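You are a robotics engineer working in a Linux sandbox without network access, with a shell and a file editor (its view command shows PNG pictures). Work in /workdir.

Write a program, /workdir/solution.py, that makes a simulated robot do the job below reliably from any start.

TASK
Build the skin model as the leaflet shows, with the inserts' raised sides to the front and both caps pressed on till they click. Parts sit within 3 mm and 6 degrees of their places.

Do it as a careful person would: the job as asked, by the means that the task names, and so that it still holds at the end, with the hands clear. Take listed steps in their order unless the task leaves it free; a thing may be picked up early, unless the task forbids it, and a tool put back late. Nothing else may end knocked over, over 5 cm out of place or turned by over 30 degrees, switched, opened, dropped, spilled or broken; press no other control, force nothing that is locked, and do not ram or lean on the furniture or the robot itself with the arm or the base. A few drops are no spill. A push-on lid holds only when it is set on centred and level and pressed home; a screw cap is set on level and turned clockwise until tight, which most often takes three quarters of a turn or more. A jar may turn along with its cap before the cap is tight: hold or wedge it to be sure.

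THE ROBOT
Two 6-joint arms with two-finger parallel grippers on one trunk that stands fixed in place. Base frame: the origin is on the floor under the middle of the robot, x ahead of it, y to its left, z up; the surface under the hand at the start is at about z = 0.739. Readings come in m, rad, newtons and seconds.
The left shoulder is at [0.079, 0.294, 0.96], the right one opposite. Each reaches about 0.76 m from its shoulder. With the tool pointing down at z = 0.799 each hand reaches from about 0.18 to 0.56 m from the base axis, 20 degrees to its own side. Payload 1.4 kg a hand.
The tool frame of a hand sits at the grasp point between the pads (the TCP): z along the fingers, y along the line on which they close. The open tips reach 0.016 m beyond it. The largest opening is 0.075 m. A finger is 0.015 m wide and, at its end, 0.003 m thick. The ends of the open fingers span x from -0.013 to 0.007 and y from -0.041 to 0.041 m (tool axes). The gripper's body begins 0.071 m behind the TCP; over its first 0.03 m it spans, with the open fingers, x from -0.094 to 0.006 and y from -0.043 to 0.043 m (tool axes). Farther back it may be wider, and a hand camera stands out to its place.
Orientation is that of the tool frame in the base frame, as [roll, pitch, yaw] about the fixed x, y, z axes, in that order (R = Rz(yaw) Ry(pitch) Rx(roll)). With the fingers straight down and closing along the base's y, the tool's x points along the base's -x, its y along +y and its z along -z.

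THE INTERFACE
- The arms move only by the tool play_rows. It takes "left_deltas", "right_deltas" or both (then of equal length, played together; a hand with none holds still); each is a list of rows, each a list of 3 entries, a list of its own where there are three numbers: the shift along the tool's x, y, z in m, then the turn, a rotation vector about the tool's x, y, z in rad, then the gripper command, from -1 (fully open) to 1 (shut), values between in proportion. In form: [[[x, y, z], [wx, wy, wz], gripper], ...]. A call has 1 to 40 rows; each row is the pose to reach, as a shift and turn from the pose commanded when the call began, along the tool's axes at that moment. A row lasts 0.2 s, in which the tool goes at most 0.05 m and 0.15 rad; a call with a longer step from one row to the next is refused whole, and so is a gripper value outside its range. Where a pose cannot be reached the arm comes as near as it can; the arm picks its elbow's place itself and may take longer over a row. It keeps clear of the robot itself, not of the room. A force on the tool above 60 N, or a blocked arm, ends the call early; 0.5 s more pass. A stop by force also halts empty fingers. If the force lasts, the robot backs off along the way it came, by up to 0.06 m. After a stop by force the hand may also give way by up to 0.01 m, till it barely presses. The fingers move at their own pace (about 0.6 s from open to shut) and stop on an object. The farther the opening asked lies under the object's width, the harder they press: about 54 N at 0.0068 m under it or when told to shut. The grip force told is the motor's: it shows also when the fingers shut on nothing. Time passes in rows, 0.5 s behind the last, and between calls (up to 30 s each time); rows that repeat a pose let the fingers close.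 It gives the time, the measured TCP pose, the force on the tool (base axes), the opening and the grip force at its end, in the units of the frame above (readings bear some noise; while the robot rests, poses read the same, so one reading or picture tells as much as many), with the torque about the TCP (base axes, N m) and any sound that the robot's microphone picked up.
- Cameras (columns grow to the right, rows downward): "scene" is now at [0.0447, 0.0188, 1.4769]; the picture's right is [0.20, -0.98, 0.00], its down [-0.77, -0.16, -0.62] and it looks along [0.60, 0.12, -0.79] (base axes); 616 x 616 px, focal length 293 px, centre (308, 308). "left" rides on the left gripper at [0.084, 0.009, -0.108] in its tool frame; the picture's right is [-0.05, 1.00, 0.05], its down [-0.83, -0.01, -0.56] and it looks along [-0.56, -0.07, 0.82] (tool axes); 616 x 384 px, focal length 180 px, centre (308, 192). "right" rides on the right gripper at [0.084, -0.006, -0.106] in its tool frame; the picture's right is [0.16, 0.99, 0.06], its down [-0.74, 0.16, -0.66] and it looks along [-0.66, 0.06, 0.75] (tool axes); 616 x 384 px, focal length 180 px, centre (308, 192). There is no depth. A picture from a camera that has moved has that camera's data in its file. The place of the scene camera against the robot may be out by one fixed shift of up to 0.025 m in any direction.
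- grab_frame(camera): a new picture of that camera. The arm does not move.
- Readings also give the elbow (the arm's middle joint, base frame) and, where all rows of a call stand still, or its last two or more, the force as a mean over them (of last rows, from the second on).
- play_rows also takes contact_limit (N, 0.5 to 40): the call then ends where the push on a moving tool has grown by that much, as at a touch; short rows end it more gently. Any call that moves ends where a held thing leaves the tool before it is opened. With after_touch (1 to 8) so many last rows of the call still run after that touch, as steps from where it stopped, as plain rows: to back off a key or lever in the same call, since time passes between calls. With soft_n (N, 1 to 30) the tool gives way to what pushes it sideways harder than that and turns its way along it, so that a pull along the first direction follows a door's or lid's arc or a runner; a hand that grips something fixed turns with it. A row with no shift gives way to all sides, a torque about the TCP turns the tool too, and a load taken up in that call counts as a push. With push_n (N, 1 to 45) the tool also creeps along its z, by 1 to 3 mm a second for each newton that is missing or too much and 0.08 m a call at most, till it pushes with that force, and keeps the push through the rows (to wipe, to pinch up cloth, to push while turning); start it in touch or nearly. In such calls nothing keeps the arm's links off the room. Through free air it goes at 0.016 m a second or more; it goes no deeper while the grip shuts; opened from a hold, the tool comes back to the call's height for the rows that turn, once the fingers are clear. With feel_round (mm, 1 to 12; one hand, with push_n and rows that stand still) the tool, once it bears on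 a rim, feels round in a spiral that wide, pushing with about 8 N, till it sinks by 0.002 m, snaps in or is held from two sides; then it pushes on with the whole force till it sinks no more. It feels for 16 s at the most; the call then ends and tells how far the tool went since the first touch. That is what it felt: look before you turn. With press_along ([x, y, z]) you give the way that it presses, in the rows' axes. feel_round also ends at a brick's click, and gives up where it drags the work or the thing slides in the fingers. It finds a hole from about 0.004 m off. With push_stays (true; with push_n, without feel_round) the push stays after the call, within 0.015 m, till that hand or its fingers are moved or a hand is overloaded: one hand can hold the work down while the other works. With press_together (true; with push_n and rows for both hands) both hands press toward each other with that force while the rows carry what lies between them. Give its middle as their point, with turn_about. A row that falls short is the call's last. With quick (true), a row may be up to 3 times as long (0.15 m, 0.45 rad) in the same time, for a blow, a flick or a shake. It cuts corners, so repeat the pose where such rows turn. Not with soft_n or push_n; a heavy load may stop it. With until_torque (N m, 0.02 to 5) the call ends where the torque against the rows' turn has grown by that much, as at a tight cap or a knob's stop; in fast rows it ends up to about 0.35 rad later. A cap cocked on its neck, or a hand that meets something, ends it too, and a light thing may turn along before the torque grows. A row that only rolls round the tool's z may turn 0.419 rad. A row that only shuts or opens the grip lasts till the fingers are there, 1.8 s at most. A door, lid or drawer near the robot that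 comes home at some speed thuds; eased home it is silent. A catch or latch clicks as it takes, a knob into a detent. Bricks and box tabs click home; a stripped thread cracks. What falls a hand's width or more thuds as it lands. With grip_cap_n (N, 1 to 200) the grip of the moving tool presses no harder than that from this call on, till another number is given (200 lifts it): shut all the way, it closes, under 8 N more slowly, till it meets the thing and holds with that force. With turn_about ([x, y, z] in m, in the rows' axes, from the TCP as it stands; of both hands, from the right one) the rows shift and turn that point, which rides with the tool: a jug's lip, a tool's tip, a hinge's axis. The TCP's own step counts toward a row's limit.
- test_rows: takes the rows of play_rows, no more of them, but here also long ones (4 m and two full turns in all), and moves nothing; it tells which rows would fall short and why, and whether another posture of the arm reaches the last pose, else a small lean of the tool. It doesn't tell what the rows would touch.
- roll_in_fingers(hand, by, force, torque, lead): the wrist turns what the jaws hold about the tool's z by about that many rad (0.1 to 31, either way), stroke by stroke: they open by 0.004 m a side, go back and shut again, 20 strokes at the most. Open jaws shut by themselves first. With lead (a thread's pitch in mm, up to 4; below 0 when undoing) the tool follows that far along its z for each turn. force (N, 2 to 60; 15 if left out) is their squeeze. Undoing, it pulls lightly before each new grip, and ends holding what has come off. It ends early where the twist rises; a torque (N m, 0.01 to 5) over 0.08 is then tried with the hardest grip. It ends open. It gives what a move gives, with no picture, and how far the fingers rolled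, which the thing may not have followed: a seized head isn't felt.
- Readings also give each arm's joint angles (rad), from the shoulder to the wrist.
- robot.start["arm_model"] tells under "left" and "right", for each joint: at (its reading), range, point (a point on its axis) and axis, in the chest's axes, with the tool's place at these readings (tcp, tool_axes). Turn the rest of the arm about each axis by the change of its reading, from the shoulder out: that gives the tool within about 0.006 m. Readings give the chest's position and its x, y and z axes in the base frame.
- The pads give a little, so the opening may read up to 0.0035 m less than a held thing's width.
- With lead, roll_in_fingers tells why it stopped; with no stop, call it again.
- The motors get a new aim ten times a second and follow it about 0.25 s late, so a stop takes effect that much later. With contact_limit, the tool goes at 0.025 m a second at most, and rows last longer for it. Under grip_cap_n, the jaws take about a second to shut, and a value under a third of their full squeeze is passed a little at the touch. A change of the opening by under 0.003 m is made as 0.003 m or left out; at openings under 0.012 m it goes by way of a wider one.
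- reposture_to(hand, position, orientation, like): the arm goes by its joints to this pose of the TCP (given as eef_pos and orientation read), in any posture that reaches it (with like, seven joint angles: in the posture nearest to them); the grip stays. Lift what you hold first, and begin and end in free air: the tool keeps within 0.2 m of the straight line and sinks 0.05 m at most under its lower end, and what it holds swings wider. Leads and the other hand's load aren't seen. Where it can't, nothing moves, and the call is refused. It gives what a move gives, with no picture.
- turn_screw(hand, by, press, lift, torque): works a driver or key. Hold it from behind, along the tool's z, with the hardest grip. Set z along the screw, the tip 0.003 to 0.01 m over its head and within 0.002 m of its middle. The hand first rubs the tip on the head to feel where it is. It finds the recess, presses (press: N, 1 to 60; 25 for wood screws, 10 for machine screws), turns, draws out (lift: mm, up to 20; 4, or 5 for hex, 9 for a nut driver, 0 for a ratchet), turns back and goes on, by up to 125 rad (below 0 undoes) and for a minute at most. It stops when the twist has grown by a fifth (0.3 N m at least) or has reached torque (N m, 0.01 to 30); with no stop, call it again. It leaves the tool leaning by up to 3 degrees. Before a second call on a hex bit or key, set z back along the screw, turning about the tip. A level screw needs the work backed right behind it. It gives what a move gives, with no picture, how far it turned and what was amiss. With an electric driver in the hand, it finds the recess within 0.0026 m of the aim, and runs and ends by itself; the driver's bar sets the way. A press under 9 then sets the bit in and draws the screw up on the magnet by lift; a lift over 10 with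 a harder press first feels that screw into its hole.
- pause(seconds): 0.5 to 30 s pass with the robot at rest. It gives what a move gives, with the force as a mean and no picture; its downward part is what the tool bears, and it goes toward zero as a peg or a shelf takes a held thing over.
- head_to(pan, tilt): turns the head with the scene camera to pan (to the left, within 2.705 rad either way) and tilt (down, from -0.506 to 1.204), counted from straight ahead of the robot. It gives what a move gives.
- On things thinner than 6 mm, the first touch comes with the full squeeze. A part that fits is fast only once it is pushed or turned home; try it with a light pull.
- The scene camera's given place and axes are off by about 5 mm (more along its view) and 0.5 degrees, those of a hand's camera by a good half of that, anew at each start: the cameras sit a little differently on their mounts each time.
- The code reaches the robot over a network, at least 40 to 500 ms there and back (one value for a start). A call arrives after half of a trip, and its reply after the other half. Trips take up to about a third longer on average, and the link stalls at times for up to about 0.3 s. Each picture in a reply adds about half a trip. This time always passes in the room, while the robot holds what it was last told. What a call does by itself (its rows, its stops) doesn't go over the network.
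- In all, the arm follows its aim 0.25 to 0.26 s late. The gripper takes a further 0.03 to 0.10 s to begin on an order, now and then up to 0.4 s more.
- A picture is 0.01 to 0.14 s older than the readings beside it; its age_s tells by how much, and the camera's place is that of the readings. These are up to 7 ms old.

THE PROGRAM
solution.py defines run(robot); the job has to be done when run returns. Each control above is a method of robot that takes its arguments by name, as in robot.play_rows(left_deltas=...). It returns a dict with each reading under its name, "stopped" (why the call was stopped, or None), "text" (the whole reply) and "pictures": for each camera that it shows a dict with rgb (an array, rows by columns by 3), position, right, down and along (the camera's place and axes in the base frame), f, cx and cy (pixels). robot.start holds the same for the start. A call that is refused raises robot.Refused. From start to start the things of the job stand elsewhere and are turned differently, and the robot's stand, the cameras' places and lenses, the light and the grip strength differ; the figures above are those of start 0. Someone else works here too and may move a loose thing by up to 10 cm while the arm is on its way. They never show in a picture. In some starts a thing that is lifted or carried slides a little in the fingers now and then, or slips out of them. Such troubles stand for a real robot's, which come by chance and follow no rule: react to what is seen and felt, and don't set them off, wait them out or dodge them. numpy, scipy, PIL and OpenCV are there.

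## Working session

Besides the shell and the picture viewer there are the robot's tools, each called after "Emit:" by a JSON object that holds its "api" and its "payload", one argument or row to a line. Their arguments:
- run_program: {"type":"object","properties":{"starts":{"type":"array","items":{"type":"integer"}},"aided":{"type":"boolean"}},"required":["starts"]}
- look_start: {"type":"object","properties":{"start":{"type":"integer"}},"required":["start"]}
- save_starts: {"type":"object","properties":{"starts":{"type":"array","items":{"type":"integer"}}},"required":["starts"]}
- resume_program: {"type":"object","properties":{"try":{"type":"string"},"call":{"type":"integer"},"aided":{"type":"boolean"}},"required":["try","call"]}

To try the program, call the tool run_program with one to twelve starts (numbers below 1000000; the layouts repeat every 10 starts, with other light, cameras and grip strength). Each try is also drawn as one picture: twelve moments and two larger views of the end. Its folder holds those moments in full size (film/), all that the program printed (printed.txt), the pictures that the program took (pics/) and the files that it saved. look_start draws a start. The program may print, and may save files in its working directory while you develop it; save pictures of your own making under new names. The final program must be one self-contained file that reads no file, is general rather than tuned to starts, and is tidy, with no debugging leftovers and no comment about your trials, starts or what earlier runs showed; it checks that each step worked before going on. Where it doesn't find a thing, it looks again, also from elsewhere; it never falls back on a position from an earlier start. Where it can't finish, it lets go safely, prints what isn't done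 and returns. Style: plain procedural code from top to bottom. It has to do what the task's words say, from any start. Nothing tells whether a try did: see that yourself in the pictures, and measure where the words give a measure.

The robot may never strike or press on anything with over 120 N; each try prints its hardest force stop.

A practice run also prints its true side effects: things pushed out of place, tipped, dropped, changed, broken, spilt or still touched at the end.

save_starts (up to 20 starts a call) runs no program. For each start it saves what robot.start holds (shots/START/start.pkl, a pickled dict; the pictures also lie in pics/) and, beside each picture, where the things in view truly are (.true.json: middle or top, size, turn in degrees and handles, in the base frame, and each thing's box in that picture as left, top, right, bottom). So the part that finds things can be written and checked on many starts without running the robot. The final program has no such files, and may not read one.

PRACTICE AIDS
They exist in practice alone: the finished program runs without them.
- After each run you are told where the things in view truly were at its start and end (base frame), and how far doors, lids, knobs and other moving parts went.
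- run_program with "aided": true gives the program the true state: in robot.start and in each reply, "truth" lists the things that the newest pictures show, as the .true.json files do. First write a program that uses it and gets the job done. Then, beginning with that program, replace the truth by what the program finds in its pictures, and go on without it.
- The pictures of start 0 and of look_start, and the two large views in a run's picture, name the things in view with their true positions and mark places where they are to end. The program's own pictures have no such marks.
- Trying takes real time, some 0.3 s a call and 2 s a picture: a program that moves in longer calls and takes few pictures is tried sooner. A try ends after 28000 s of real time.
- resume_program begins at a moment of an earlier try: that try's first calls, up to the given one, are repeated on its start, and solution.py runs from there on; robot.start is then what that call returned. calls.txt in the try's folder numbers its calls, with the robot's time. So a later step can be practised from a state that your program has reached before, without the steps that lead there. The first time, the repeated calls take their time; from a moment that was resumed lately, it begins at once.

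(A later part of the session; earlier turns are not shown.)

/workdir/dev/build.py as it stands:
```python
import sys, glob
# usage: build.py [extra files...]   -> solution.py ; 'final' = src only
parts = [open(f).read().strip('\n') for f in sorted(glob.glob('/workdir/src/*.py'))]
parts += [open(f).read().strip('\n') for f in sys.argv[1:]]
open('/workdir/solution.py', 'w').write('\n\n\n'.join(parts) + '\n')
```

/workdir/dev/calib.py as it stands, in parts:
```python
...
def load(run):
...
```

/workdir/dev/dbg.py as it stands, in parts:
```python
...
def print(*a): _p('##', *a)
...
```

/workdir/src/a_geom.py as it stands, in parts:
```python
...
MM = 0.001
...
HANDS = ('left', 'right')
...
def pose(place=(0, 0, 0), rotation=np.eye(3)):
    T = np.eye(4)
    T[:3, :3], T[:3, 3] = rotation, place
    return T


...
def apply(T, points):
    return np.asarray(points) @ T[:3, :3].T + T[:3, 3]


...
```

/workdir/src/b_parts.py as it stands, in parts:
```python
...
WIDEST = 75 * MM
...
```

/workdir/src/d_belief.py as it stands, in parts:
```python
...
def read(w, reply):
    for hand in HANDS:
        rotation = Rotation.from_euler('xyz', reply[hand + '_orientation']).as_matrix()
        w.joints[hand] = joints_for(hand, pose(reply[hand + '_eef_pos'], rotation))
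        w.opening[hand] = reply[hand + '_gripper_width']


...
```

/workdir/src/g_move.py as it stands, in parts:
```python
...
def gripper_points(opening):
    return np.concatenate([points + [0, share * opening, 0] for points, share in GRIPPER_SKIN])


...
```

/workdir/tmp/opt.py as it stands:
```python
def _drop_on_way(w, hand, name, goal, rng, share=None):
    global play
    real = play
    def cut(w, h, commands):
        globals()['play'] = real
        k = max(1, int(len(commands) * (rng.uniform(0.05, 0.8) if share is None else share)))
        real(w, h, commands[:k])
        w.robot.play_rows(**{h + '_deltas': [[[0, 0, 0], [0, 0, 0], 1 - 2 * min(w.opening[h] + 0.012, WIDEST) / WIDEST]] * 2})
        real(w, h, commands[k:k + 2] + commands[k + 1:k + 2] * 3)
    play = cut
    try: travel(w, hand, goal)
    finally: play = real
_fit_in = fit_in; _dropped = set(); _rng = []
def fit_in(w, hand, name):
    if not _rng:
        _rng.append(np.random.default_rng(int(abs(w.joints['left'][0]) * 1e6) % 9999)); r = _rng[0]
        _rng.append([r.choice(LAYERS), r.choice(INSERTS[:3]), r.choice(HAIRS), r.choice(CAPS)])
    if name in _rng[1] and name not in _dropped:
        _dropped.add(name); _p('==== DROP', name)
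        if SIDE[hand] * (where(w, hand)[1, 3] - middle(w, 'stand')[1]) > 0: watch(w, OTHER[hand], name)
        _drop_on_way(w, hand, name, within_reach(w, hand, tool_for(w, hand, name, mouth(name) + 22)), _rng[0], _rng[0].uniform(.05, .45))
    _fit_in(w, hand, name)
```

```bash
cd /workdir && cat src/g_move.py src/h_look.py
```

```text
# ---------------------------------------------------------------- moving
# Friction keeps each joint short of its command and lets it jump in small moves. So every precise
# move is the same stroke from above; how far the joints lag at its end is learnt and allowed for.

STROKE = 25 * MM
RUN_UP = np.array([-12, -36, -12, 12, -15, -20]) / 1000
RISING = np.array([0, -24, -12, 11, 0, 0]) / 1000
USUAL_LAG = np.array([3, 8, 7, -7, 4, 4]) / 1000
PULLING_LAG = np.array([0, -8, 8, -4, 0, 0]) / 1000
STIFFNESS = np.array([80, 80, 80, 10, 10, 10])
PARKED = {hand: pointing((0.25, 0.5 * SIDE[hand], 0.98), 0, 0) for hand in HANDS}


def take_over_arms(w):
    w.command, w.clicked, w.elbow_room = dict(w.joints), False, 0.
    w.grip, w.lag = dict.fromkeys(HANDS, -1.), dict.fromkeys(HANDS, USUAL_LAG)


def as_read(w, hand, T):
    """The joint readings at which the tool truly has this pose."""
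    return joints_for(hand, T @ inverse(w.local[hand])) - w.numbers[hand + ' joints']


def reachable(w, hand, T, spare=0.):
    joints = as_read(w, hand, T)
    return np.minimum(joints - JOINT_LOW, JOINT_HIGH - joints).min() > spare


def bearing(hand, place):
    return np.arctan2(place[1] - SHOULDER[hand][1], place[0] - SHOULDER[hand][0])


def within_reach(w, hand, T):
    """The pose, drawn toward the shoulder as far as the elbow needs."""
    inward = pose(5 * MM * unit((SHOULDER[hand] - T[:3, 3]) * [1, 1, 0]))
    for _ in range(40):
        if as_read(w, hand, T)[2] > JOINT_LOW[2] - 0.08:
            break
        T = inward @ T
    return T


def cells(points):
    return tuple(np.clip(((points[:, :2] - GRID[0, 0, :2]) / CELL).round().astype(int), 0, np.array(GRID.shape[:2]) - 1).T)


def relief(w, without, margin):
    """A map of how high the table and the parts on it reach, widened by a margin."""
    heights = np.full(GRID.shape[:2], table_height(w), np.float32)
    for name in apart_from(w, without):
        if not holder(w, name):
            points = apply(where(w, name), SHAPE[name].skin * scale(w))
            np.maximum.at(heights, cells(points), np.float32(points[:, 2]))
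    heights = cv2.morphologyEx(heights, cv2.MORPH_CLOSE, np.ones((3, 3)))
    width = 2 * round(margin / CELL) + 1
    return cv2.dilate(heights, cv2.getStructuringElement(cv2.MORPH_ELLIPSE, (width, width)))


def gripper_points(opening):
    return np.concatenate([points + [0, share * opening, 0] for points, share in GRIPPER_SKIN])


def lift_needed(heights, T, points):
    points = apply(T, points)
    return (heights[cells(points)] - points[:, 2]).max()


def regain(w, hand):
    """After a move that ended early, commands the arm to where it stands."""
    w.command[hand], w.lag[hand] = w.joints[hand], USUAL_LAG
    T = tool_at(hand, w.command[hand])[0]
    try:
        read(w, w.robot.reposture_to(hand=hand, position=T[:3, 3].tolist(),
                                     orientation=Rotation.from_matrix(T[:3, :3]).as_euler('xyz').tolist()))
    except w.robot.Refused:
        pass


def in_rows(hand, start, commands):
    """The commands within the joints' ranges, with more put between those too far apart for one row."""
    rows = [start]
    for command in np.clip(commands, JOINT_LOW - OVERRUN, JOINT_HIGH + OVERRUN.min()):
        six = to_six(inverse(tool_at(hand, rows[-1])[0]) @ tool_at(hand, command)[0])
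        rows += list(np.linspace(rows[-1], command, int(max(norm(six[:3]) / 0.04, norm(six[3:]) / 0.12)) + 2)[1:])
    return rows[1:]


def play(w, hand, commands):
    """Plays commanded joint angles as rows, and checks that a held part is still in the fingers."""
    before, opening, load, failed = w.joints[hand], w.opening[hand], held_by(w, hand), False
    commands = in_rows(hand, w.command[hand], commands)
    for first in range(0, len(commands), 40):
        batch = commands[first:first + 40]
        back = inverse(tool_at(hand, w.command[hand])[0])
        steps = [to_six(back @ tool_at(hand, command)[0]).tolist() for command in batch]
        reply = w.robot.play_rows(**{hand + '_deltas': [[six[:3], six[3:], w.grip[hand]] for six in steps]})
        read(w, reply)
        w.command[hand] = batch[-1]
        w.clicked |= any(word in reply['text'].partition('heard')[2] for word in ('snap', 'click'))
        failed = reply['stopped'] or 'out of reach' in reply['text']
        if failed:
            w.elbow_room = min(w.elbow_room + 12 * MM * ('other arm' in reply['text']), 50 * MM)
            regain(w, hand)
            break
    shake(w, hand, 0.02 + norm(commands - w.lag[hand] - before).max() / 1.5 + norm(w.joints[hand] - before) / 0.3)
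    if load and w.opening[hand] < 0.5 * opening:
        lose(w, load)
        w.lag[hand] = USUAL_LAG
        raise Mishap(f'the {load} slipped out of the fingers')
    if failed:
        raise Mishap(f'the {hand} arm did not get where it was sent')


def grip(w, hand, opening):
    w.grip[hand] = float(np.clip(1 - 2 * opening / WIDEST, -1, 1))
    play(w, hand, [w.command[hand]] * 3)


def line(hand, start, end, pace):
    """Joint angles that take the tool straight from start to end, by about pace in a row."""
    one, two = tool_at(hand, start)[0][:3, 3], tool_at(hand, end)[0][:3, 3]
    rows = int(max(norm(two - one) / pace, norm((end - start) * [1, 1, 0.6, 1, 1, 1]) / 0.08)) + 1
    commands = []
    for share in np.arange(1, rows + 1) / rows:
        share = (share + share * share * (3 - 2 * share)) / 2
        T = tool_at(hand, start + share * (end - start))[0]
        T[:3, 3] = one + share * (two - one)
        commands.append(joints_for(hand, T))
    return commands


def route(w, hand, goals, pace, rising):
    commands = [w.command[hand]]
    for goal in goals:
        commands += line(hand, commands[-1], as_read(w, hand, goal) + w.lag[hand] + rising * RISING, pace)
    return commands


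def move(w, hand, goal, pace=10 * MM, rising=False):
    commands = route(w, hand, [goal], pace, rising)
    play(w, hand, commands[1:] + commands[-1:])


def rise(w, hand, height):
    move(w, hand, within_reach(w, hand, shifted(z=height) @ where(w, hand)), 8 * MM, rising=True)


def come_down(w, hand, goal, by_way_of=(), deeper=0., learn=1.):
    """The stroke down to a pose. It may go on deeper, into touch; then it teaches nothing about the lag."""
    top, half, end = (as_read(w, hand, within_reach(w, hand, shifted(z=height) @ goal)) + w.lag[hand]
                      for height in (STROKE, STROKE / 2, -deeper))
    commands = route(w, hand, by_way_of, 22 * MM, True)
    commands += line(hand, commands[-1], top + RUN_UP, 13 * MM)
    commands += [top + RUN_UP, (top + RUN_UP + half) / 2, half]
    commands += list(np.linspace(half, end, int((STROKE / 2 + deeper) / (5 * MM)) + 2)[1:])
    play(w, hand, commands[1:] + [end])
    if not deeper:
        w.lag[hand] = w.lag[hand] + learn * (np.clip(end - w.joints[hand], -0.15, 0.15) - w.lag[hand])


def press(w, hand, goal, most):
    """Presses straight down at a pose with a force that grows to so many newtons, or till a click."""
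    joints = as_read(w, hand, goal)
    T, twists = tool_at(hand, joints)
    give = twists.T @ np.r_[-UP, np.cross(UP, T[:3, 3])] / STIFFNESS
    for force in range(5, most + 1, 5):
        clicked, command = w.clicked, joints + w.lag[hand] + force * give
        play(w, hand, [*np.linspace(w.command[hand], command, 5)[1:], command])
        off = (where(w, hand) - goal)[:3, 3]
        if clicked or norm(off[:2]) > 8 * MM or off[2] < -(4 + force / 4) * MM:
            break
    play(w, hand, np.linspace(w.command[hand], joints + w.lag[hand], 10)[1:])


def travel(w, hand, goal):
    """Takes the hand to a pose, as high above the straight way as the things on the table need."""
    load, start = held_by(w, hand), where(w, hand)
    points = gripper_points(w.opening[hand])
    for name in known(w):
        if load and load in (name, w.parent[name]):
            points = np.r_[points, apply(where(w, name, hand), SHAPE[name].skin * scale(w))]
    heights = np.maximum(relief(w, load, 15 * MM), table_height(w) + 15 * MM)
    way = line(hand, joints_for(hand, start), joints_for(hand, goal), 10 * MM)
    needs = np.array([lift_needed(heights, tool_at(hand, joints)[0], points) for joints in way]) + 15 * MM
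    shares = np.arange(1, len(way) + 1) / len(way)
    lifts = [(first, max(((needs - first * (1 - shares)) / shares).max(), STROKE)) for first in np.arange(0, 0.2, 0.01)]
    first, last = min(lifts, key=sum)
    come_down(w, hand, goal, [within_reach(w, hand, shifted(z=first) @ start), within_reach(w, hand, shifted(z=last) @ goal)])


def park(w, hand):
    if norm(where(w, hand)[:3, 3] - PARKED[hand][:3, 3]) > 0.04:
        travel(w, hand, PARKED[hand])


def make_way(w, hand, place, room=0.24):
    """Sends the other hand off if it is where this one has to work."""
    if SIDE[hand] * (place[1] - where(w, OTHER[hand])[1, 3]) < room:
        park(w, OTHER[hand])
# ---------------------------------------------------------------- looking

TRAY_BORDER = 45 * MM


def seat(w, name, height=None):
    """Where a part belongs, or the pose straight over that with its underside at this height of the stand."""
    x, y, z = SEAT[name]
    base = 'dermis' if name in INSERTS else 'stand'
    place = np.array([x, y, (z if height is None else height) - (SEAT[base][2] if base in SEAT else 0)])
    return where(w, base) @ pose(place * MM * scale(w))


def mouth(name):
    """The height at which a part meets what guides it."""
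    if name in INSERTS:
        return SEAT['epidermis'][2]
    return SEAT['left hair'][2] + HAIR_TOP if name == 'epidermis' else PIN_TOP


def offset(w, name):
    """How far a part is off its seat: sideways at the worse end, and upward."""
    T = inverse(seat(w, name)) @ where(w, name)
    arm = 0 if name in CAPS else 10 * MM if name in INSERTS else 45 * MM
    return norm(T[:2, 3]) + arm * abs(heading(T)), T[2, 3]


def look(w, camera):
    """Takes a picture and follows the known parts in it."""
    picture = w.robot.grab_frame(camera=camera)['pictures'][camera]
    view = make_view(camera + ' camera', picture)
    if view.camera not in w.local:
        believe(w, view.camera, None, camera_pose(picture), spread(12, 0.7))
    view.seen = track(w, view, [name for name in known(w) if name in w.sure])
    return view


def on_seat(w, view, name):
    """Searches a picture for a part in its seat, or hanging on the way into it; tells whether it was found."""
    if 'stand' not in w.sure:
        return False
    found = []
    for height in np.arange(SEAT[name][2], mouth(name), 12):
        T = inverse(where(w, 'stand')) @ seat(w, name, height)
        doubt = spread((0.25, 0.25, 4), 0.7 if height == SEAT[name][2] else (2, 2, 0.7))
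        trial = copy_of(w)
        believe(trial, name, 'stand', T, doubt)
        solids = screens(trial, view.camera, name)
        fit = match(trial, view, name, solids)
        if (sound(fit) and fit.surprise < 4.5 and fit.colour > 0.4
                and (inverse(seat(w, name)) @ where(w, view.camera) @ fit.pose)[2, 3] > -3 * MM
                and (name not in INSERTS or pattern(w, view, name, fit.pose, solids) > 0)):
            found.append((worth(fit) + 0.1 * (height == SEAT[name][2]), T, doubt, fit))
    if found:
        _, T, doubt, fit = max(found, key=lambda one: one[0])
        believe(w, name, 'stand', T, doubt)
        accept(w, fit)
    return bool(found)


def nearer_hand(place):
    return 'left' if place[1] > 0.02 else 'right'


def viewpoint(w, hand, place, swing, height):
    """A pose from which the hand's camera sees a place just under the fingertips."""
    yaw = 0.6 * bearing(hand, place) + swing
    heights, points = relief(w, None, 10 * MM), gripper_points(WIDEST)
    for pitch in np.arange(0 if norm(place - SHOULDER[hand]) < 0.33 else 15, 46, 5) * DEG:
        T = pointing(place + turn(yaw * UP) @ [0.5 * height, 0, height], yaw, pitch)
        T = shifted(z=max(0, lift_needed(heights, T, points) + 15 * MM)) @ T
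        if reachable(w, hand, shifted(z=STROKE) @ T, 0.05):
            break
    return within_reach(w, hand, T)


def look_at(w, hand, place, swing=0., height=55 * MM):
    make_way(w, hand, place)
    travel(w, hand, viewpoint(w, hand, place, swing, height))
    if w.grip[hand] > -1:
        grip(w, hand, WIDEST)
    return look(w, hand)


def spot(w, view, names, toppled):
    """Searches a picture from afar for these parts."""
    for name in names:
        if name not in w.local and find(w, view, name, toppled=toppled):
            unsettle(w, name, 2)
            if not small(name):
                w.sure.add(name)


def seek(w, names, toppled=True):
    """Searches for parts with the head's camera, and for what that does not show with the hands' cameras."""
    for hand in HANDS:
        park(w, hand)
    overview = look(w, 'scene')
    spot(w, overview, names, toppled)
    for x, y in product((0.56, 0.36), (0.36, -0.24, 0.06, -0.42, 0.52)):
        if any(name not in w.local for name in names):
            place = np.array([x, y, table_height(w)])
            spot(w, look_at(w, nearer_hand(place), place, height=0.16), names, toppled)
    return overview


def locate(w, name):
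    """Makes sure from close by where a part lies and how it is turned."""
    for swing in np.array([0, 15, -15, 30, -30, 0, 45, -45, 0, 20]) * DEG:
        if name not in w.local:
            seek(w, [name])
        if name not in w.local:
            break
        place, before = middle(w, name), where(w, name)
        view = look_at(w, nearer_hand(place), place, swing)
        if name in SEAT and norm((place - seat(w, name)[:3, 3])[:2]) < 0.05 and on_seat(w, view, name):
            return
        if view.seen.get(name) and (name in CAPS or pattern(w, view, name, where(w, name, view.camera), []) > 0):
            return
        w.sure.discard(name)
        if not (find(w, view, name, place) or find(w, view, name, place, 0.14)):
            forget(w, name)
        elif (norm(middle(w, name) - place) < 0.04
              and np.diag(inverse(before) @ where(w, name))[2 * (name in CAPS):].min() > np.cos(30 * DEG)):
            w.sure.add(name)
            return
    raise Mishap(f'the {name} was not found')


def free_room(w, view):
    """A map of how far each spot of the table is from the trays and from things that are not of the kit."""
    kit = np.zeros(view.rgb.shape[:2], np.float32)
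    for name in known(w):
        kit[patch(view, apply(where(w, name, view.camera), 1.1 * SHAPE[name].skin))] = 1
    _, s, v, kit = cv2.split(from_above(w, view, np.dstack([view.hsv, kit]), 0))
    bare = (kit > 0) | ((s < np.median(s) + 0.2) & (v > 0.5 * np.median(v)))
    room = cv2.distanceTransform(cv2.medianBlur(np.uint8(bare), 3), cv2.DIST_L2, 3) * CELL
    for group in (LAYERS[:3], LAYERS[3:] + INSERTS + CAPS):
        points = [apply(where(w, name), SHAPE[name].corners)[:, :2] for name in group if name in w.local]
        if points:
            centre, size, angle = cv2.minAreaRect(np.float32(np.concatenate(points)))
            on_tray = apply(turned(z=-angle * DEG), GRID - (*centre, 0))[..., :2]
            room = np.minimum(room, (np.abs(on_tray) - np.array(size) / 2).max(2) - TRAY_BORDER)
    return room


def survey(w):
    """Finds the parts, and learns how the hands' cameras sit."""
    for hand in HANDS:
        fit = match(w, make_view(hand + ' camera', w.robot.start['pictures'][hand]), 'fingers')
        if sound(fit):
            accept(w, fit)
    w.robot.head_to(pan=0.1, tilt=0.95)
    overview = seek(w, PARTS, toppled=False)
    for hand in HANDS:
        places = [middle(w, name) for name in known(w) if name == 'stand' or nearer_hand(middle(w, name)) == hand]
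        if places:
            look_at(w, hand, np.mean(places, axis=0), height=0.13)
    w.room = free_room(w, overview)
```

```bash
cd /workdir && cat src/i_handle.py src/j_build.py
```

```text
# ---------------------------------------------------------------- picking up and putting down
# A plan names a hand, its hold (the tool's pose in the part's frame), the opening and the width to be gripped.

def holds(w, hand, name, T):
    """The holds in which a part can be fitted, best first, and the width between the fingers."""
    if name in LAYERS:
        xs, z, pitches = {'muscle': ((16, 28), 4.5, (24, 19)), 'fat': ((4, 20, -14), 6, (14, 22, 7)),
                          'dermis': ((-14, 15), 14, (10, 20, 0)), 'epidermis': ((0, 12, -12, 24), 3, (10, 18, 2))}[name]
        tips, yaws, width = [(x * SIDE[hand], 0, z) for x in xs], [0 if hand == 'left' else 180], 2 * SIZE[name][1]
    elif name in INSERTS:
        tips, yaws, pitches, width = [(0, 0.5, 21)], [90], (18, 25, 10, 32), 2 * SIZE[name][0]
    else:
        yaws = (bearing(hand, T[:3, 3]) - heading(T)) / DEG + np.array([0, 30, -30, 60, -60, 90])
        tips, pitches, width = [(0, 0, 2)], (10, 17, 24, 31), 2 * SIZE[name][0]
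    size = MM * scale(w)
    return [pointing(np.array(tip) * size, yaw * DEG, pitch * DEG)
            for tip, yaw, pitch in product(tips, yaws, pitches)], width * size


def tool_for(w, hand, name, height=None, hold=None):
    """The tool's pose that has the part over its seat."""
    T, hold = seat(w, name, height), inverse(w.local[name]) if hold is None else hold
    if name in CAPS:
        T = T @ turned(z=wrap(bearing(hand, T[:3, 3]) + np.pi - heading(T @ hold)))
    return T @ hold


def workable(w, hand, T, spare=0.):
    """Whether the arm can make its stroke down to this pose."""
    return all(reachable(w, hand, shifted(z=z) @ T, spare) for z in (0, STROKE))


def plan_pick(w, name, T, spare=0., heights=None):
    """A plan by which a part that stands like T can be taken and then fitted."""
    if tilt(T) > 30 * DEG:
        return None
    heights = relief(w, name, 2.5 * MM) if heights is None else heights
    first = nearer_hand(T[:3, 3])
    for hand, twist, slack in product((first, OTHER[first]), np.array([0, 4, -4, 8, -8, 12, -12]) * DEG, (24, 12)):
        poses, width = holds(w, hand, name, T)
        for hold in poses:
            tips = pose(apply(hold, TIP * UP))
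            hold = tips @ turned(z=twist) @ inverse(tips) @ hold
            if (workable(w, hand, T @ hold, spare)
                    and workable(w, hand, tool_for(w, hand, name, mouth(name) + 10, hold), 0.05)
                    and lift_needed(heights, T @ hold, gripper_points(width + slack * MM)) < 2 * MM):
                return hand, hold, width + slack * MM, width + 15 * MM * abs(twist)
    return None


def pick(w, name, hand, hold, opening, width):
    """Takes a part by this plan and lifts it."""
    make_way(w, hand, middle(w, name))
    for _ in range(3):
        aim = where(w, name) @ hold
        travel(w, hand, within_reach(w, hand, shifted(z=32 * MM) @ aim))
        grip(w, hand, opening)
        if not look(w, hand).seen.get(name):
            w.sure.discard(name)
            raise Mishap(f'the {name} is not where it was')
        if norm((where(w, name) @ hold - aim)[:3, 3]) < 6 * MM:
            break
    for _ in range(3):
        come_down(w, hand, where(w, name) @ hold, learn=0.8)
        if norm((where(w, name) @ hold - where(w, hand))[:3, 3]) < 2 * MM:
            break
    grip(w, hand, 0)
    if not -5 * MM < w.opening[hand] - width < 3 * MM:
        grip(w, hand, opening)
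        w.sure.discard(name)
        raise Mishap(f'the fingers missed the {name}')
    w.taken_from = where(w, name)
    T = where(w, name, hand)
    T[1, 3] -= apply(T @ hold, TIP * UP)[1]
    believe(w, name, hand, T, spread(0.5, 0.7))
    unsettle(w, name, 2)
    rise(w, hand, STROKE)


def let_go(w, hand, gap):
    """Opens the fingers by a gap and lifts them clear."""
    grip(w, hand, w.opening[hand] + gap)
    w.lag[hand] = USUAL_LAG
    rise(w, hand, 30 * MM)


def put(w, hand, name, T):
    """Sets the held part down in this pose."""
    make_way(w, hand, T[:3, 3])
    travel(w, hand, shifted(z=(25 if name == 'stand' else 15) * MM) @ T @ inverse(w.local[name]))
    unsettle(w, name, 1)
    look(w, hand)
    goal = T @ inverse(w.local[name])
    come_down(w, hand, shifted(z=8 * MM) @ goal)
    move(w, hand, goal, pace=3 * MM)
    w.lag[hand] = (w.lag[hand] + USUAL_LAG) / 2
    move(w, hand, shifted(z=-2 * MM) @ goal, pace=3 * MM)
    lay(w, name, T, spread((4, 4, 2), (1, 1, 4)))
    let_go(w, hand, 24 * MM)


def handy(T):
    """Whether both hands can work on a stand with this pose."""
    return 0.305 < T[0, 3] < 0.375 and -0.04 < T[1, 3] < 0.1 and abs(wrap(heading(T) + np.pi / 2)) < 10 * DEG


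def plan_carry(w, site):
    """A plan by which the stand can be taken by a pin and carried to a site."""
    T, heights = where(w, 'stand'), relief(w, None, 2.5 * MM)
    height = max([80] + [SEAT[name][2] + SIZE[name][2] + 12 for name in LAYERS if w.parent.get(name) == 'stand'])
    first = nearer_hand(T[:3, 3])
    for hand, swing, pitch in product((first, OTHER[first]), (0, -25, 25, -50, 50), (30, 38, 46, 20)):
        pin = np.array([*PINS[hand == 'right'], min(height, PIN_TOP - 2)]) * MM * scale(w)
        ahead = (bearing(hand, apply(T, pin)) - heading(T) + bearing(hand, apply(site, pin)) - heading(site)) / 2
        hold = pointing(pin, ahead + swing * DEG, pitch * DEG) @ shifted(z=TIP / 2)
        if (all(workable(w, hand, shifted(z=z) @ at @ hold, 0.05) for at in (T, site) for z in (0, 0.035))
                and lift_needed(heights, T @ hold, gripper_points(40 * MM)) < 0):
            return hand, hold, 40 * MM, 6 * MM * scale(w)
    return None


def bring_stand(w):
    """Carries the stand by a pin to a free place where both hands can work on it."""
    for _ in range(3):
        if 'stand' not in w.sure or not handy(where(w, 'stand')):
            locate(w, 'stand')
        T, heights = where(w, 'stand'), relief(w, 'stand', 20 * MM)
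        if handy(T):
            return

        def cost(site):
            points = apply(site, SHAPE['stand'].skin * scale(w))
            return (norm(site[:2, 3] - (0.34, 0.02)) + 10 * max(0, 15 * MM - w.room[cells(points)].min())
                    + 10 * (heights[cells(points)].max() - table_height(w)))

        site = min((shifted(x, y, table_height(w)) @ turned(z=-np.pi / 2)
                    for x in (0.32, 0.33, 0.34, 0.36) for y in np.arange(-0.02, 0.081, 0.01)), key=cost)
        plan = plan_carry(w, site)
        if plan is None:
            return
        pick(w, 'stand', *plan)
        corner = shifted(y=max(0, 0.8 * (T[1, 3] - site[1, 3]))) @ site
        come_down(w, plan[0], shifted(z=30 * MM) @ T @ inverse(w.local['stand']))
        make_way(w, plan[0], site[:3, 3])
        move(w, plan[0], shifted(z=35 * MM) @ corner @ inverse(w.local['stand']), rising=True)
        put(w, plan[0], 'stand', site)
        locate(w, 'stand')


def pull(w, name, distance):
    """Hooks the open fingertips behind a far layer and draws it toward its front."""
    T, size = where(w, name), np.array(SIZE[name]) * MM * scale(w)
    hand = nearer_hand(T[:3, 3])
    depth = min(size[2] - 5 * MM, 18 * MM)
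    for pitch in np.arange(10, 52, 4) * DEG:
        hook = pointing((0, size[1] + 6 * MM / np.cos(pitch) + depth * np.tan(pitch), size[2] - depth), np.pi / 2, pitch)
        behind = shifted(y=5 * MM) @ hook
        if workable(w, hand, T @ behind, 0.05):
            break
    travel(w, hand, shifted(z=STROKE) @ T @ behind)
    if not look(w, hand).seen.get(name):
        w.sure.discard(name)
        raise Mishap(f'the {name} is not where it was')
    T = where(w, name)
    come_down(w, hand, T @ behind)
    w.lag[hand] = PULLING_LAG
    move(w, hand, T @ shifted(y=-distance) @ hook, pace=6 * MM)
    end = T @ shifted(y=(inverse(T) @ where(w, hand) - hook)[1, 3])
    lay(w, name, end, spread((6, 6, 1), (0.3, 0.3, 5)))
    w.lag[hand] = USUAL_LAG
    move(w, hand, shifted(z=30 * MM) @ end @ shifted(y=5 * MM) @ behind, rising=True)


def any_holds(w, name):
    """Holds from all round a part's middle, each with the width between the fingers."""
    x, y, height = np.array(SIZE[name]) * MM * scale(w)
    ways = [(np.eye(4), 2 * y), (turned(x=np.pi / 2), height) if name in LAYERS else (turned(z=np.pi / 2), 2 * x)]
    return [(shifted(z=height / 2) @ way @ turned(y=angle * DEG) @ turned(z=roll) @ shifted(z=2 * MM - TIP), width)
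            for (way, width), angle, roll in product(ways, range(0, 360, 5), (0, np.pi))]


def better_turns(name, T):
    """Turns in which to set down a part that lies like T, the most useful first.

    Best is upright, or so nearly that it falls upright; else laid out for the next hold to do that.
    """
    def tipped(axis, short):
        return turned(*unit(np.cross(axis, UP)) * max(0, np.arccos(min(axis[2], 1)) - short * DEG)) @ pose(rotation=T[:3, :3])

    swings = [turned(z=swing * DEG) for swing in sorted(range(-160, 181, 20), key=abs)]
    if T[2, 2] > -0.5 or name in CAPS:
        facing = turned(z=-np.pi / 2 - heading(tipped(T[:3, 2], 0)))
        shorts = (0,) if T[2, 2] > 0.8 else (0, 5, 10) if name in INSERTS else (25, 40, 46, 51)
        yield from (swing @ facing @ tipped(T[:3, 2], short) for swing, short in product(swings, shorts))
    k = np.abs(T[2, :3]).argmax()
    flat = T if name in CAPS else tipped(T[:3, k] * np.sign(T[2, k]), 0)
    lying = [flat] if flat[2, 2] > -0.94 else [flat @ turned(y=np.pi / 2), flat @ turned(x=np.pi / 2), flat @ turned(x=1.3)]
    for rest, swing in product(lying, swings):
        yield swing @ rest


def near_trunk(points):
    return ((points[:, 0] < 0.15) & (points[:, 2] > 0.8)).any()


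def plan_rearrangement(w, name):
    """A plan for taking a part that lies badly, and a pose on the free table in which it will lie better."""
    T, heights, around = where(w, name), relief(w, name, 2.5 * MM), relief(w, name, 30 * MM)
    rims = np.maximum(heights, table_height(w) + 10 * MM * (w.room < 15 * MM)) + 6 * MM
    points = gripper_points(WIDEST)
    body = points[points[:, 2] < -50 * MM]

    def lift(hand, tool, opening, spare=0.03):
        if not workable(w, hand, tool, spare) or near_trunk(apply(tool, body)):
            return np.inf
        return max(lift_needed(heights, tool, gripper_points(opening)), lift_needed(rims, tool, body), 0)

    plans = [(hand, hold, width + slack * MM, width) for slack in (22, 10) for hand in HANDS
             for hold, width in any_holds(w, name) if lift(hand, T @ hold, width + slack * MM) < 2 * MM]
    sites = sorted(product((0.24, 0.28, 0.32, 0.36), (0.18, 0.24, 0.3, 0.36)), key=lambda site: norm(np.subtract(site, (0.3, 0.26))))
    for rest, (x, y), side in product(better_turns(name, T), sites, HANDS):
        goal = resting(w, name, rest, np.array([x, y * SIDE[side]]), table_height(w))
        under = cells(apply(goal, SHAPE[name].skin[::5] * scale(w)))
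        next_hold = pointing((x, y * SIDE[side], table_height(w) + 8 * MM), np.arctan2(-goal[1, 2], -goal[0, 2]), 43 * DEG)
        if (w.room[under].min() > 10 * MM and around[under].max() < table_height(w) + MM
                and (goal[2, 2] > 0.5 or lift(side, next_hold, WIDEST, 0.12) < 2 * MM)):
            for plan in sorted(plans, key=lambda plan: (T @ plan[1])[2, 2] + (goal @ plan[1])[2, 2] + 20 * (plan[3] - plan[2])):
                height = lift(side, goal @ plan[1], plan[3] + 24 * MM) if plan[0] == side else np.inf
                if height < (30 if name in CAPS else 2) * MM:
                    return plan, shifted(z=height) @ goal
    raise Mishap(f'the {name} lies where the fingers cannot take it')


def fetch(w, name):
    """Gets a part into a hand, in a hold with which it can be fitted, unless it is found on its seat."""
    for _ in range(8):
        locate(w, name)
        if w.parent[name] == 'stand':
            return
        T = where(w, name)
        plan = plan_pick(w, name, T)
        if plan:
            return pick(w, name, *plan)
        pulls = (distance for distance in np.arange(0.005, 0.2, 0.01) if name in LAYERS and T[0, 3] > 0.53
                 and plan_pick(w, name, T @ shifted(y=-distance), 0.02, np.zeros(GRID.shape[:2])))
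        distance = next(pulls, None)
        if distance:
            pull(w, name, distance + 18 * MM)
        else:
            w.sure.discard(name)
            plan, goal = plan_rearrangement(w, name)
            w.sure.add(name)
            pick(w, name, *plan)
            put(w, plan[0], name, goal)
            w.sure.discard(name)
    raise Mishap(f'the {name} could not be taken')
# ---------------------------------------------------------------- building

def watch(w, hand, name):
    """Puts a hand beside the stand so that its camera sees the work near the picture's side."""
    side, T = SIDE[hand], where(w, 'stand')
    if small(name):
        away = 0.18 - 0.45 * side * SEAT[name][0] * MM
    else:
        away = max(0.195, 0.12 + (-side * apply(inverse(w.local[name]), gripper_points(0))[:, 0]).max())
    goal = T @ pointing((-side * (away + w.elbow_room), 0.015, 0.105), np.pi / 2 - side * 15 * DEG, 25 * DEG)
    goal = shifted(z=max(0, lift_needed(relief(w, None, 10 * MM), goal, gripper_points(0)) + 10 * MM)) @ goal
    if norm(goal[:3, 3] - where(w, hand)[:3, 3]) > 12 * MM:
        travel(w, hand, goal)
    if w.grip[hand] < 0.5:
        grip(w, hand, 14 * MM)


def inspect(w, hand, name, doubt):
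    """Looks at the held part and the stand with both hands' cameras."""
    unsettle(w, name, doubt)
    unsettle(w, 'stand', doubt ** 1.5)
    views = [look(w, hand), look(w, OTHER[hand])]
    if not any(view.seen.get(part) for view in views for part in ('stand',) + LAYERS if part != name
               and 'stand' in (part, w.parent.get(part))):
        w.sure.discard('stand')
        raise Mishap('the stand is not where it was')
    if not any(view.seen.get(name) for view in views):
        raise Mishap(f'the {name} has shifted in the fingers')


def line_up(w, hand, name):
    """Brings the held part just over its way in."""
    inspect(w, hand, name, 1)
    for allowed in (1.2, 1.2, 1.5, 1.5, 2, 2.5):
        if not reachable(w, hand, tool_for(w, hand, name, mouth(name) + 6)):
            break
        for learn in (1, 0.6):
            come_down(w, hand, tool_for(w, hand, name, mouth(name) + 6), learn=learn)
        inspect(w, hand, name, 0.2)
        if offset(w, name)[0] < allowed * MM:
            return
    raise Mishap(f'the {name} could not be lined up')


def sunk(w, name):
    """How far a part has gone into what guides it."""
    return (mouth(name) - SEAT[name][2]) * MM * scale(w) - offset(w, name)[1]


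def enter(w, hand, name):
    """Strokes down till the part goes in, trying round about the place that was seen."""
    for attempt in range(12):
        if attempt % 3 == 0:
            line_up(w, hand, name)
        aside = w.random.normal(size=2) * min(0.2 * attempt, 0.8) * MM
        goal = shifted(*aside) @ tool_for(w, hand, name, mouth(name) + 6)
        come_down(w, hand, goal, deeper=(14 if small(name) else 19) * MM)
        if w.clicked or sunk(w, name) > (3 if small(name) else 6) * MM:
            inspect(w, hand, name, 0.6)
            if w.clicked or (sunk(w, name) > 2 * MM and offset(w, name)[0] < 4 * MM):
                return
        come_down(w, hand, goal, learn=0.5)
    raise Mishap(f'the {name} does not go in')


def fit_in(w, hand, name):
    """Takes the held part to the stand, lowers it into its seat and lets it go."""
    if SIDE[hand] * (where(w, hand)[1, 3] - middle(w, 'stand')[1]) > 0:
        watch(w, OTHER[hand], name)
    travel(w, hand, within_reach(w, hand, tool_for(w, hand, name, mouth(name) + 22)))
    watch(w, OTHER[hand], name)
    enter(w, hand, name)
    goal = tool_for(w, hand, name)
    if name in CAPS:
        press(w, hand, goal, 25)
    else:
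        lift = lift_needed(relief(w, name, 0), goal, gripper_points(w.opening[hand] + 4 * MM)) + 2 * MM
        move(w, hand, shifted(z=np.clip(lift, 0, offset(w, name)[1])) @ goal, pace=5 * MM)
    believe(w, name, 'stand', inverse(where(w, 'stand')) @ seat(w, name), spread(1, 1))
    w.sure.discard(name)
    let_go(w, hand, 10 * MM)
    unsettle(w, 'stand', 1)
    if not on_seat(w, look(w, hand), name):
        raise Mishap(f'the {name} is not in its place')


def push_home(w, name):
    """Presses with the fingertips on a part that hangs over its seat or has not clicked."""
    top = apply(seat(w, name), SIZE[name][2] * MM * scale(w) * UP)
    hand = nearer_hand(top)
    yaw = heading(seat(w, name)) + np.pi / 2 if name in INSERTS else bearing(hand, top)
    goal = pointing(top, yaw, 5 * DEG)
    make_way(w, hand, top)
    travel(w, hand, shifted(z=offset(w, name)[1] + 15 * MM) @ goal)
    grip(w, hand, (7 if name in CAPS else 13) * MM)
    come_down(w, hand, shifted(z=offset(w, name)[1] + 5 * MM) @ goal)
    press(w, hand, goal, 60 if name in CAPS else 10)
    rise(w, hand, 30 * MM)
    locate(w, name)


def home(w, name):
    return w.parent[name] == 'stand' and (w.clicked if name in CAPS else offset(w, name)[1] < 2.5 * MM)


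def empty_hands(w):
    """Sets down what the hands hold where it was taken from."""
    for hand in HANDS:
        if held_by(w, hand):
            put(w, hand, held_by(w, hand), w.taken_from)


def step(w, name):
    """Fits one part, with fresh tries after a mishap; tells whether it is in its place."""
    w.clicked, tries_in_this_hold = False, 0
    for _ in range(6):
        try:
            if tries_in_this_hold != 1 or 'stand' not in w.sure or not holder(w, name):
                tries_in_this_hold = 0
                empty_hands(w)
                bring_stand(w)
                fetch(w, name)
            if holder(w, name):
                w.clicked, tries_in_this_hold = False, tries_in_this_hold + 1
                fit_in(w, holder(w, name), name)
            if not home(w, name):
                push_home(w, name)
            if home(w, name):
                w.sure = w.sure - {name} if small(name) else w.sure | {name}
                return True
        except (Mishap, w.robot.Refused) as mishap:
            print(f'Trying again: {mishap}.')
    return False


def clear_hands(w):
    for action in (empty_hands, empty_hands, lambda w: park(w, 'left'), lambda w: park(w, 'right')):
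        try:
            action(w)
        except (Mishap, w.robot.Refused) as mishap:
            print(f'While clearing the hands, {mishap}.')


def build(w, missing):
    """Works through the leaflet's stages. A part that fails is tried again after the others of its stage."""
    for stage in STAGES:
        for name in stage * 2:
            if name in missing and step(w, name):
                missing.remove(name)
        if any(name in missing for name in stage):
            break
    clear_hands(w)
    print(f'Not fitted: {", ".join(missing)}.' if missing else 'The skin model is built.')


def run(robot):
    w = new_world(robot)
    take_over_arms(w)
    survey(w)
    build(w, [name for stage in STAGES for name in stage])
```

```bash
cd /workdir && cat dev/dbg.py && cat dev/mk.py && (time ./py dev/tfind2.py runs/016_start9 runs/016_start10 runs/016_start11 runs/016_start12 2>&1 | tail -15)
```

```text
# ---- dev only
np.set_printoptions(legacy='1.25')
import pickle, traceback, time as _time
np.set_printoptions(precision=2, suppress=True, linewidth=220)
D = SimpleNamespace(n=0, log=[], truth=[], depth=0, fits=[], t=0, last=None, calls=[], checkpoints={})
def _snap(w):
    return pickle.dumps({k: v for k, v in vars(w).items() if k != 'robot'})
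def _p(*a): D.lines.append(f'{D.n:4d} ' + ' ' * D.depth + ' '.join(map(str, a)))
D.lines = []
_print = print
def print(*a): _p('##', *a)
def _tn(t):
    n = t['name'].replace('skin model ', '').replace(' layer', '').replace(' insert', '').replace(' cap', '')
    return 'hair' if n.startswith('hair') else n
class _Spy:
    def __init__(s, r): s.r = r; s.start = r.start; s.Refused = r.Refused
    def __getattr__(s, k):
        def f(**kw):
            D.n += 1; r = getattr(s.r, k)(**kw)
            if k == 'grab_frame': D.truth = r.get('truth', [])
            else:
                D.last = r; D.t = r.get('time_s', D.t)
                D.calls.append((D.n, k, kw, {a: b for a, b in r.items() if a not in ('pictures', 'truth')}))
                odd = [l for l in r.get('text', '').split('\n') if l and not l.startswith(('left_', 'right_', 'time_s', 'chest', 'head pan', 'stops so far', 'left joints', 'right joints'))]
                if odd or r.get('stopped'): _p('!!', r.get('stopped'), odd)
            return r
        return f
def _wrap(name, after=None):
    f = globals().get(name)
    if f is None: return
    def g(w, *a, **k):
        if not after: _p(name, *[x for x in a if isinstance(x, str)]); D.depth += 1
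        try: r = f(w, *a, **k)
        finally: D.depth -= not after
        if after: after(w, r, *a, **k)
        return r
    globals()[name] = g
def _moved(tag):
    def after(w, r, hand, *a, **k):
        goal = a[0]; T = where(w, hand); n = held_by(w, hand); s = ''
        if n in SEAT and 'stand' in w.local and (n not in INSERTS or w.parent.get('dermis') == 'stand'):
            e = to_six(inverse(seat(w, n, mouth(n))) @ where(w, n)) / spread(1, 1)
            if norm(e[:2]) < 20: s = f'rel {e.round(1)}'
        _p(tag, hand[0], (T[:3, 3] / MM).round(), 'err', ((T - goal)[:3, 3] / MM).round(1), round(norm(to_six(inverse(T) @ goal)[3:]) / DEG, 1), 'F', np.array(D.last[hand + '_wrist_force']).round(), s, 'deeper' * bool(k.get('deeper')))
    return after
for _n in 'survey seek locate bring_stand pick put pull fetch fit_in line_up enter watch let_go park plan_rearrangement set_aside press check recover push_home'.split(): _wrap(_n)
_wrap('come_down', _moved('down')); _wrap('move', _moved('move'))
_wrap('offset', lambda w, r, n: w.parent[n] == 'stand' and _p('offset', np.array(r) / MM))
_wrap('on_seat', lambda w, r, v, n: _p('on_seat', r, [(round(f.support, 2), round(float(f.colour), 2), round(f.surprise, 1)) for m, f in D.fits[-9:] if f and m == n][:3]))
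_wrap('grip', lambda w, r, h, o: _p('grip', h[0], round(o / MM), round(w.opening[h] / MM, 1)))
_wrap('find', lambda w, r, v, n, *a, **k: _p('find', n, r, *([(middle(w, n) / MM).round(), round(heading(where(w, n)) / DEG), round(tilt(where(w, n)) / DEG)] if r else []), *[(t['centre'], t['yaw'], t['tilt']) for t in D.truth if _tn(t) == n.replace('left ', '').replace('right ', '')]))
_wrap('match', lambda w, r, v, n, *a, **k: D.fits.append((n, r)))
_look = look
def look(w, camera, *a, **k):
    before = _snap(w); D.fits = []; v = _look(w, camera, *a, **k); last = {}; cnt = {}
    for n, f in D.fits:
        if f: last[n] = f; cnt[n] = cnt.get(n, 0) + 1
    _p('look', camera[0], *[f"{n[:4]}{'+' if v.seen.get(n) else '-'}" + (f"({f.support:.2f} {f.colour:.2f} {f.surprise:.1f} x{cnt[n]} n{len(f.marks['line'])})" if cnt[n] > 1 else '') for n, f in last.items()])
    D.log.append((D.n, camera, before, _snap(w), D.truth)); return v
_step = step
def step(w, name):
    D.checkpoints[D.n] = (name, _snap(w)); _p('==== STEP', name, 't', D.t)
    if name == globals().get('STOP_AT'): raise KeyboardInterrupt
    return _step(w, name)
_run = run
def run(robot):
    robot = _Spy(robot); t0 = _time.process_time()
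    try:
        if 'RESUME' in globals():
            D.n, s, nm = RESUME; w = SimpleNamespace(robot=robot, **{**dict(elbow_room=0.), **pickle.loads(s)}); STEPS = list(sum(STAGES, ())); hasattr(w, 'room') or setattr(w, 'room', np.min([(np.abs(apply(inverse(T), GRID))[..., :2] - h).max(2) - .045 for T, h in w.trays], 0)); build(w, STEPS[STEPS.index(nm):])
        else: _run(robot)
    except KeyboardInterrupt: pass
    except BaseException:
        _p('CRASH', traceback.format_exc()[-900:])
    finally:
        open('trace.txt', 'w').write('\n'.join(D.lines) + '\n')
        pickle.dump(dict(looks=D.log, calls=D.calls, checkpoints=D.checkpoints), open('log.pkl', 'wb'))
        _print('cpu', round(_time.process_time() - t0), 'looks', len(D.log), [' '.join(l.replace('## Trying again: the','').split())[:40] for l in D.lines if '##' in l or 'CRASH' in l][-8:])
# usage: mk.py [run=runs/011_start0] [step='nerve ending'] [stop=name]  -> builds debug solution
import sys, pickle, os
a = dict(x.split('=', 1) for x in sys.argv[1:])
s = ''
if 'run' in a:
    cp = pickle.load(open(a['run'] + '/log.pkl', 'rb'))['checkpoints']
    n = [n for n, (name, _) in cp.items() if name == a['step']][int(a.get('k', 0))]
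    import zlib, base64
    s += f"import zlib, base64\nRESUME = ({n}, zlib.decompress(base64.b64decode({base64.b64encode(zlib.compress(cp[n][1]))!r})), {a['step']!r})\n"
    print('resume at call', n)
if 'stop' in a: s += f"STOP_AT = {a['stop']!r}\n"
if 'extra' in a: s += open(a['extra']).read()
open('/workdir/tmp/opt.py', 'w').write(s)
os.system('cd /workdir && python dev/build.py dev/dbg.py tmp/opt.py')
0 of 48 [0.075, 0.075, 0.075, 0.075, 0.075, 0.075]
real	0m34.363s
user	0m34.036s
sys	0m0.233s
```

```bash
cd /workdir && grep -n "body" runs/020_start27/trace.txt | head -5; awk '$1>=335 && $1<=350' runs/020_start27/trace.txt | cut -c1-220; grep -l "body" runs/*/trace.txt
```

```text
529: 346   !! None ["right hand out of reach, approached as far as the arm can: row 1 (row 1: the arm would meet the robot's body; short by 0.007 m and 0.052 rad)"]
541: 354   !! None ["right hand out of reach, approached as far as the arm can: row 1 (row 1: the arm would meet the robot's body; short by 0.012 m and 0.052 rad)"]
553: 362   !! None ["right hand out of reach, approached as far as the arm can: row 1 (row 1: the arm would meet the robot's body; short by 0.012 m and 0.052 rad)"]
565: 370   !! None ["right hand out of reach, approached as far as the arm can: row 1 (row 1: the arm would meet the robot's body; short by 0.012 m and 0.052 rad)"]
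577: 378   !! None ["right hand out of reach, approached as far as the arm can: row 1 (row 1: the arm would meet the robot's body; short by 0.012 m and 0.052 rad)"]
 335   down r [ 276. -246.  768.] err [-4.   1.4 -1. ] 0.6 F [-2.  0. -0.]  
 336   move r [ 281. -248.  762.] err [ 0.7 -0.4  1. ] 0.4 F [-1.  0.  1.]  
 337   move r [ 281. -248.  762.] err [ 1.3 -0.1  2.6] 0.3 F [-1. -1.  3.]  
 337   let_go right
 338    grip r 36 35.7
 339    move r [ 283. -248.  791.] err [ 1.8 -0.2  0.1] 0.1 F [-0. -2. -2.]  
 339  locate left hair
 340   down r [ 307. -235.  823.] err [-0.   0.5  1.2] 0.4 F [-0. -1.  2.]  
 341   grip r 75 74.6
 342   look r derm+ fat+ musc+ stan+
 342   find left hair True [ 281. -241.  757.] -88 0 ([0.331, 0.053, 0.844], -90.0, 0) ([0.291, -0.241, 0.774], -89.0, 0)
 342  pick left hair right
 343   down r [ 275. -241.  805.] err [ 0.3  0.6 -1.3] 0.7 F [-0.  1.  2.]  
 344   grip r 45 44.7
 345   look r derm+ fat+ musc+(0.77 0.51 0.7 x2 n208) stan+ epid+ left+
 346   !! None ["right hand out of reach, approached as far as the arm can: row 1 (row 1: the arm would meet the robot's body; short by 0.007 m and 0.052 rad)"]
 347 ## Trying again: the right arm did not get where it was sent.
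 347 bring_stand
 347 fetch left hair
 347  locate left hair
 348   down r [ 309. -236.  824.] err [ 0.5  0.9 -1.1] 0.2 F [-0. -1.  1.]  
 349   grip r 75 74.6
 350   look r derm+ fat+ musc+ epid+ stan+ left+
 350  pick left hair right
runs/020_start27/trace.txt
```

```bash
cd /workdir && cat dev/lib.py && cat > tmp/beam.py <<'E'
exec(open('dev/lib.py').read())
import glob
pts = gripper_points(WIDEST); body = pts[pts[:,2] < -50*MM]
for run in sorted(glob.glob('runs/016*')+glob.glob('runs/020*')+glob.glob('runs/019*')):
    L = pickle.load(open(run+'/log.pkl','rb'))
    res=[]
    for n,k,kw,r in L['calls']:
        for hand in HANDS:
            if hand+'_eef_pos' not in r: continue
            T = pose(r[hand+'_eef_pos'], Rotation.from_euler('xyz', r[hand+'_orientation']).as_matrix())
            p = apply(T, body)
            m = (p[:,2]>0.84)&(p[:,2]<0.91)
            if m.any(): res.append((round(p[m,0].min(),3), n, hand[0], 'body' in r.get('text','')))
    print(run, sorted(res)[:4])
E
./py tmp/beam.py
```

```text
import glob, pickle, sys, os, time, json
for f in sorted(glob.glob('/workdir/src/*.py')): exec(compile(open(f).read(), f, 'exec'))
np.set_printoptions(precision=2, suppress=True, linewidth=220)
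cv2.setNumThreads(1)
def tname(t):
    n = t['name'].replace('skin model ', '').replace(' layer', '').replace(' insert', '').replace(' cap', '')
    return 'hair' if n.startswith('hair') else n
def draw(w, view, z=3, names=None, rgb=None):
    im = cv2.resize(np.clip(view.rgb, 0, 255).astype(np.uint8), None, fx=z, fy=z, interpolation=cv2.INTER_CUBIC)
    for n in names or known(w):
        m = visible_marks(view, n, where(w, w.parent[view.camera] if n == 'fingers' else n, view.camera), scale(w), screens(w, view.camera, n))
        for u in ((m['spot'] + 0.5) * z - 0.5).round().astype(int): im[u[1]:u[1] + 1 + (z > 3), u[0]:u[0] + 1 + (z > 3)] = (0, 255, 0)
    return im[..., ::-1] if view.camera[0] == 's' else im[::-1, ::-1, ::-1]
def errors(w, truth, names=None):
    out = {}
    for n in names or known(w):
        c = [t for t in truth if tname(t) == ('hair' if n in HAIRS else n)]
        if not c or n not in w.local: continue
        T = where(w, n); top = PIN_TOP if n == 'stand' else HAIR_TOP if n in HAIRS else SIZE[n][2]
        m = apply(T, [0, 0, top / 2 * MM * scale(w)]); t = min(c, key=lambda t: norm(m - t['centre']))
        out[n] = np.r_[(m - t['centre']) / MM, 0 if n in CAPS else wrap(heading(T) - t['yaw'] * DEG) / DEG, tilt(T) / DEG - t['tilt']]
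    return out
def looks(run_):
    """yields (call, cam, before, after, truth, view_loader)"""
    L = pickle.load(open(run_ + '/log.pkl', 'rb'))['looks']; files = {}
    for cam in ('scene', 'left', 'right'):
        fs = sorted(glob.glob(f'{run_}/pics/*_{cam}.png'), key=lambda f: int(os.path.basename(f).split('_')[0]))
        ns = [l[0] for l in L if l[1] == cam]
        files.update(zip(ns[::-1], fs[::-1]))
    def loader(n, cam):
        def f():
            p = json.load(open(files[n][:-4] + '.json')); p['rgb'] = cv2.imread(files[n])[..., ::-1]
            return make_view(cam + ' camera', p)
        return f
    for n, cam, b, a, truth in L:
        yield n, cam, SimpleNamespace(**pickle.loads(b)), SimpleNamespace(**pickle.loads(a)), truth, loader(n, cam)
runs/016_start10 [(np.float64(0.161), 20, 'l', False), (np.float64(0.168), 19, 'l', False), (np.float64(0.171), 155, 'l', False), (np.float64(0.171), 156, 'l', False)]
runs/016_start11 [(np.float64(0.185), 41, 'l', False), (np.float64(0.188), 42, 'l', False), (np.float64(0.19), 39, 'l', False), (np.float64(0.19), 40, 'l', False)]
runs/016_start12 [(np.float64(0.179), 31, 'l', False), (np.float64(0.189), 30, 'l', False), (np.float64(0.19), 33, 'l', False), (np.float64(0.19), 35, 'l', False)]
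runs/016_start13 [(np.float64(0.182), 22, 'l', False), (np.float64(0.184), 24, 'l', False), (np.float64(0.184), 25, 'l', False), (np.float64(0.184), 26, 'l', False)]
runs/016_start14 [(np.float64(0.205), 139, 'l', False), (np.float64(0.206), 140, 'l', False), (np.float64(0.206), 143, 'l', False), (np.float64(0.206), 144, 'l', False)]
runs/016_start15 [(np.float64(0.158), 20, 'l', False), (np.float64(0.169), 19, 'l', False), (np.float64(0.173), 24, 'l', False), (np.float64(0.176), 23, 'l', False)]
runs/016_start17 [(np.float64(0.168), 246, 'r', False), (np.float64(0.171), 245, 'r', False), (np.float64(0.173), 242, 'r', False), (np.float64(0.177), 24, 'l', False)]
runs/016_start9 [(np.float64(0.182), 166, 'r', False), (np.float64(0.182), 167, 'r', False), (np.float64(0.182), 217, 'r', False), (np.float64(0.183), 138, 'r', False)]
runs/019_start20 [(np.float64(0.175), 20, 'l', False), (np.float64(0.183), 19, 'l', False), (np.float64(0.199), 23, 'l', False), (np.float64(0.2), 22, 'l', False)]
runs/019_start22 [(np.float64(0.181), 20, 'l', False), (np.float64(0.189), 23, 'l', False), (np.float64(0.189), 24, 'l', False), (np.float64(0.19), 19, 'l', False)]
runs/019_start24 [(np.float64(0.199), 42, 'l', False), (np.float64(0.204), 46, 'l', False), (np.float64(0.206), 45, 'l', False), (np.float64(0.207), 44, 'l', False)]
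runs/019_start26 [(np.float64(0.165), 22, 'l', False), (np.float64(0.166), 20, 'l', False), (np.float64(0.166), 23, 'l', False), (np.float64(0.166), 24, 'l', False)]
runs/020_start21 [(np.float64(0.15), 330, 'r', False), (np.float64(0.154), 327, 'r', False), (np.float64(0.154), 329, 'r', False), (np.float64(0.154), 331, 'r', False)]
runs/020_start23 [(np.float64(0.164), 242, 'r', False), (np.float64(0.164), 243, 'r', False), (np.float64(0.166), 245, 'r', False), (np.float64(0.166), 246, 'r', False)]
runs/020_start25 [(np.float64(0.121), 253, 'r', False), (np.float64(0.121), 254, 'r', False), (np.float64(0.125), 250, 'r', False), (np.float64(0.125), 251, 'r', False)]
runs/020_start27 [(np.float64(0.11), 351, 'r', False), (np.float64(0.11), 352, 'r', False), (np.float64(0.11), 354, 'r', True), (np.float64(0.111), 355, 'r', False)]
```

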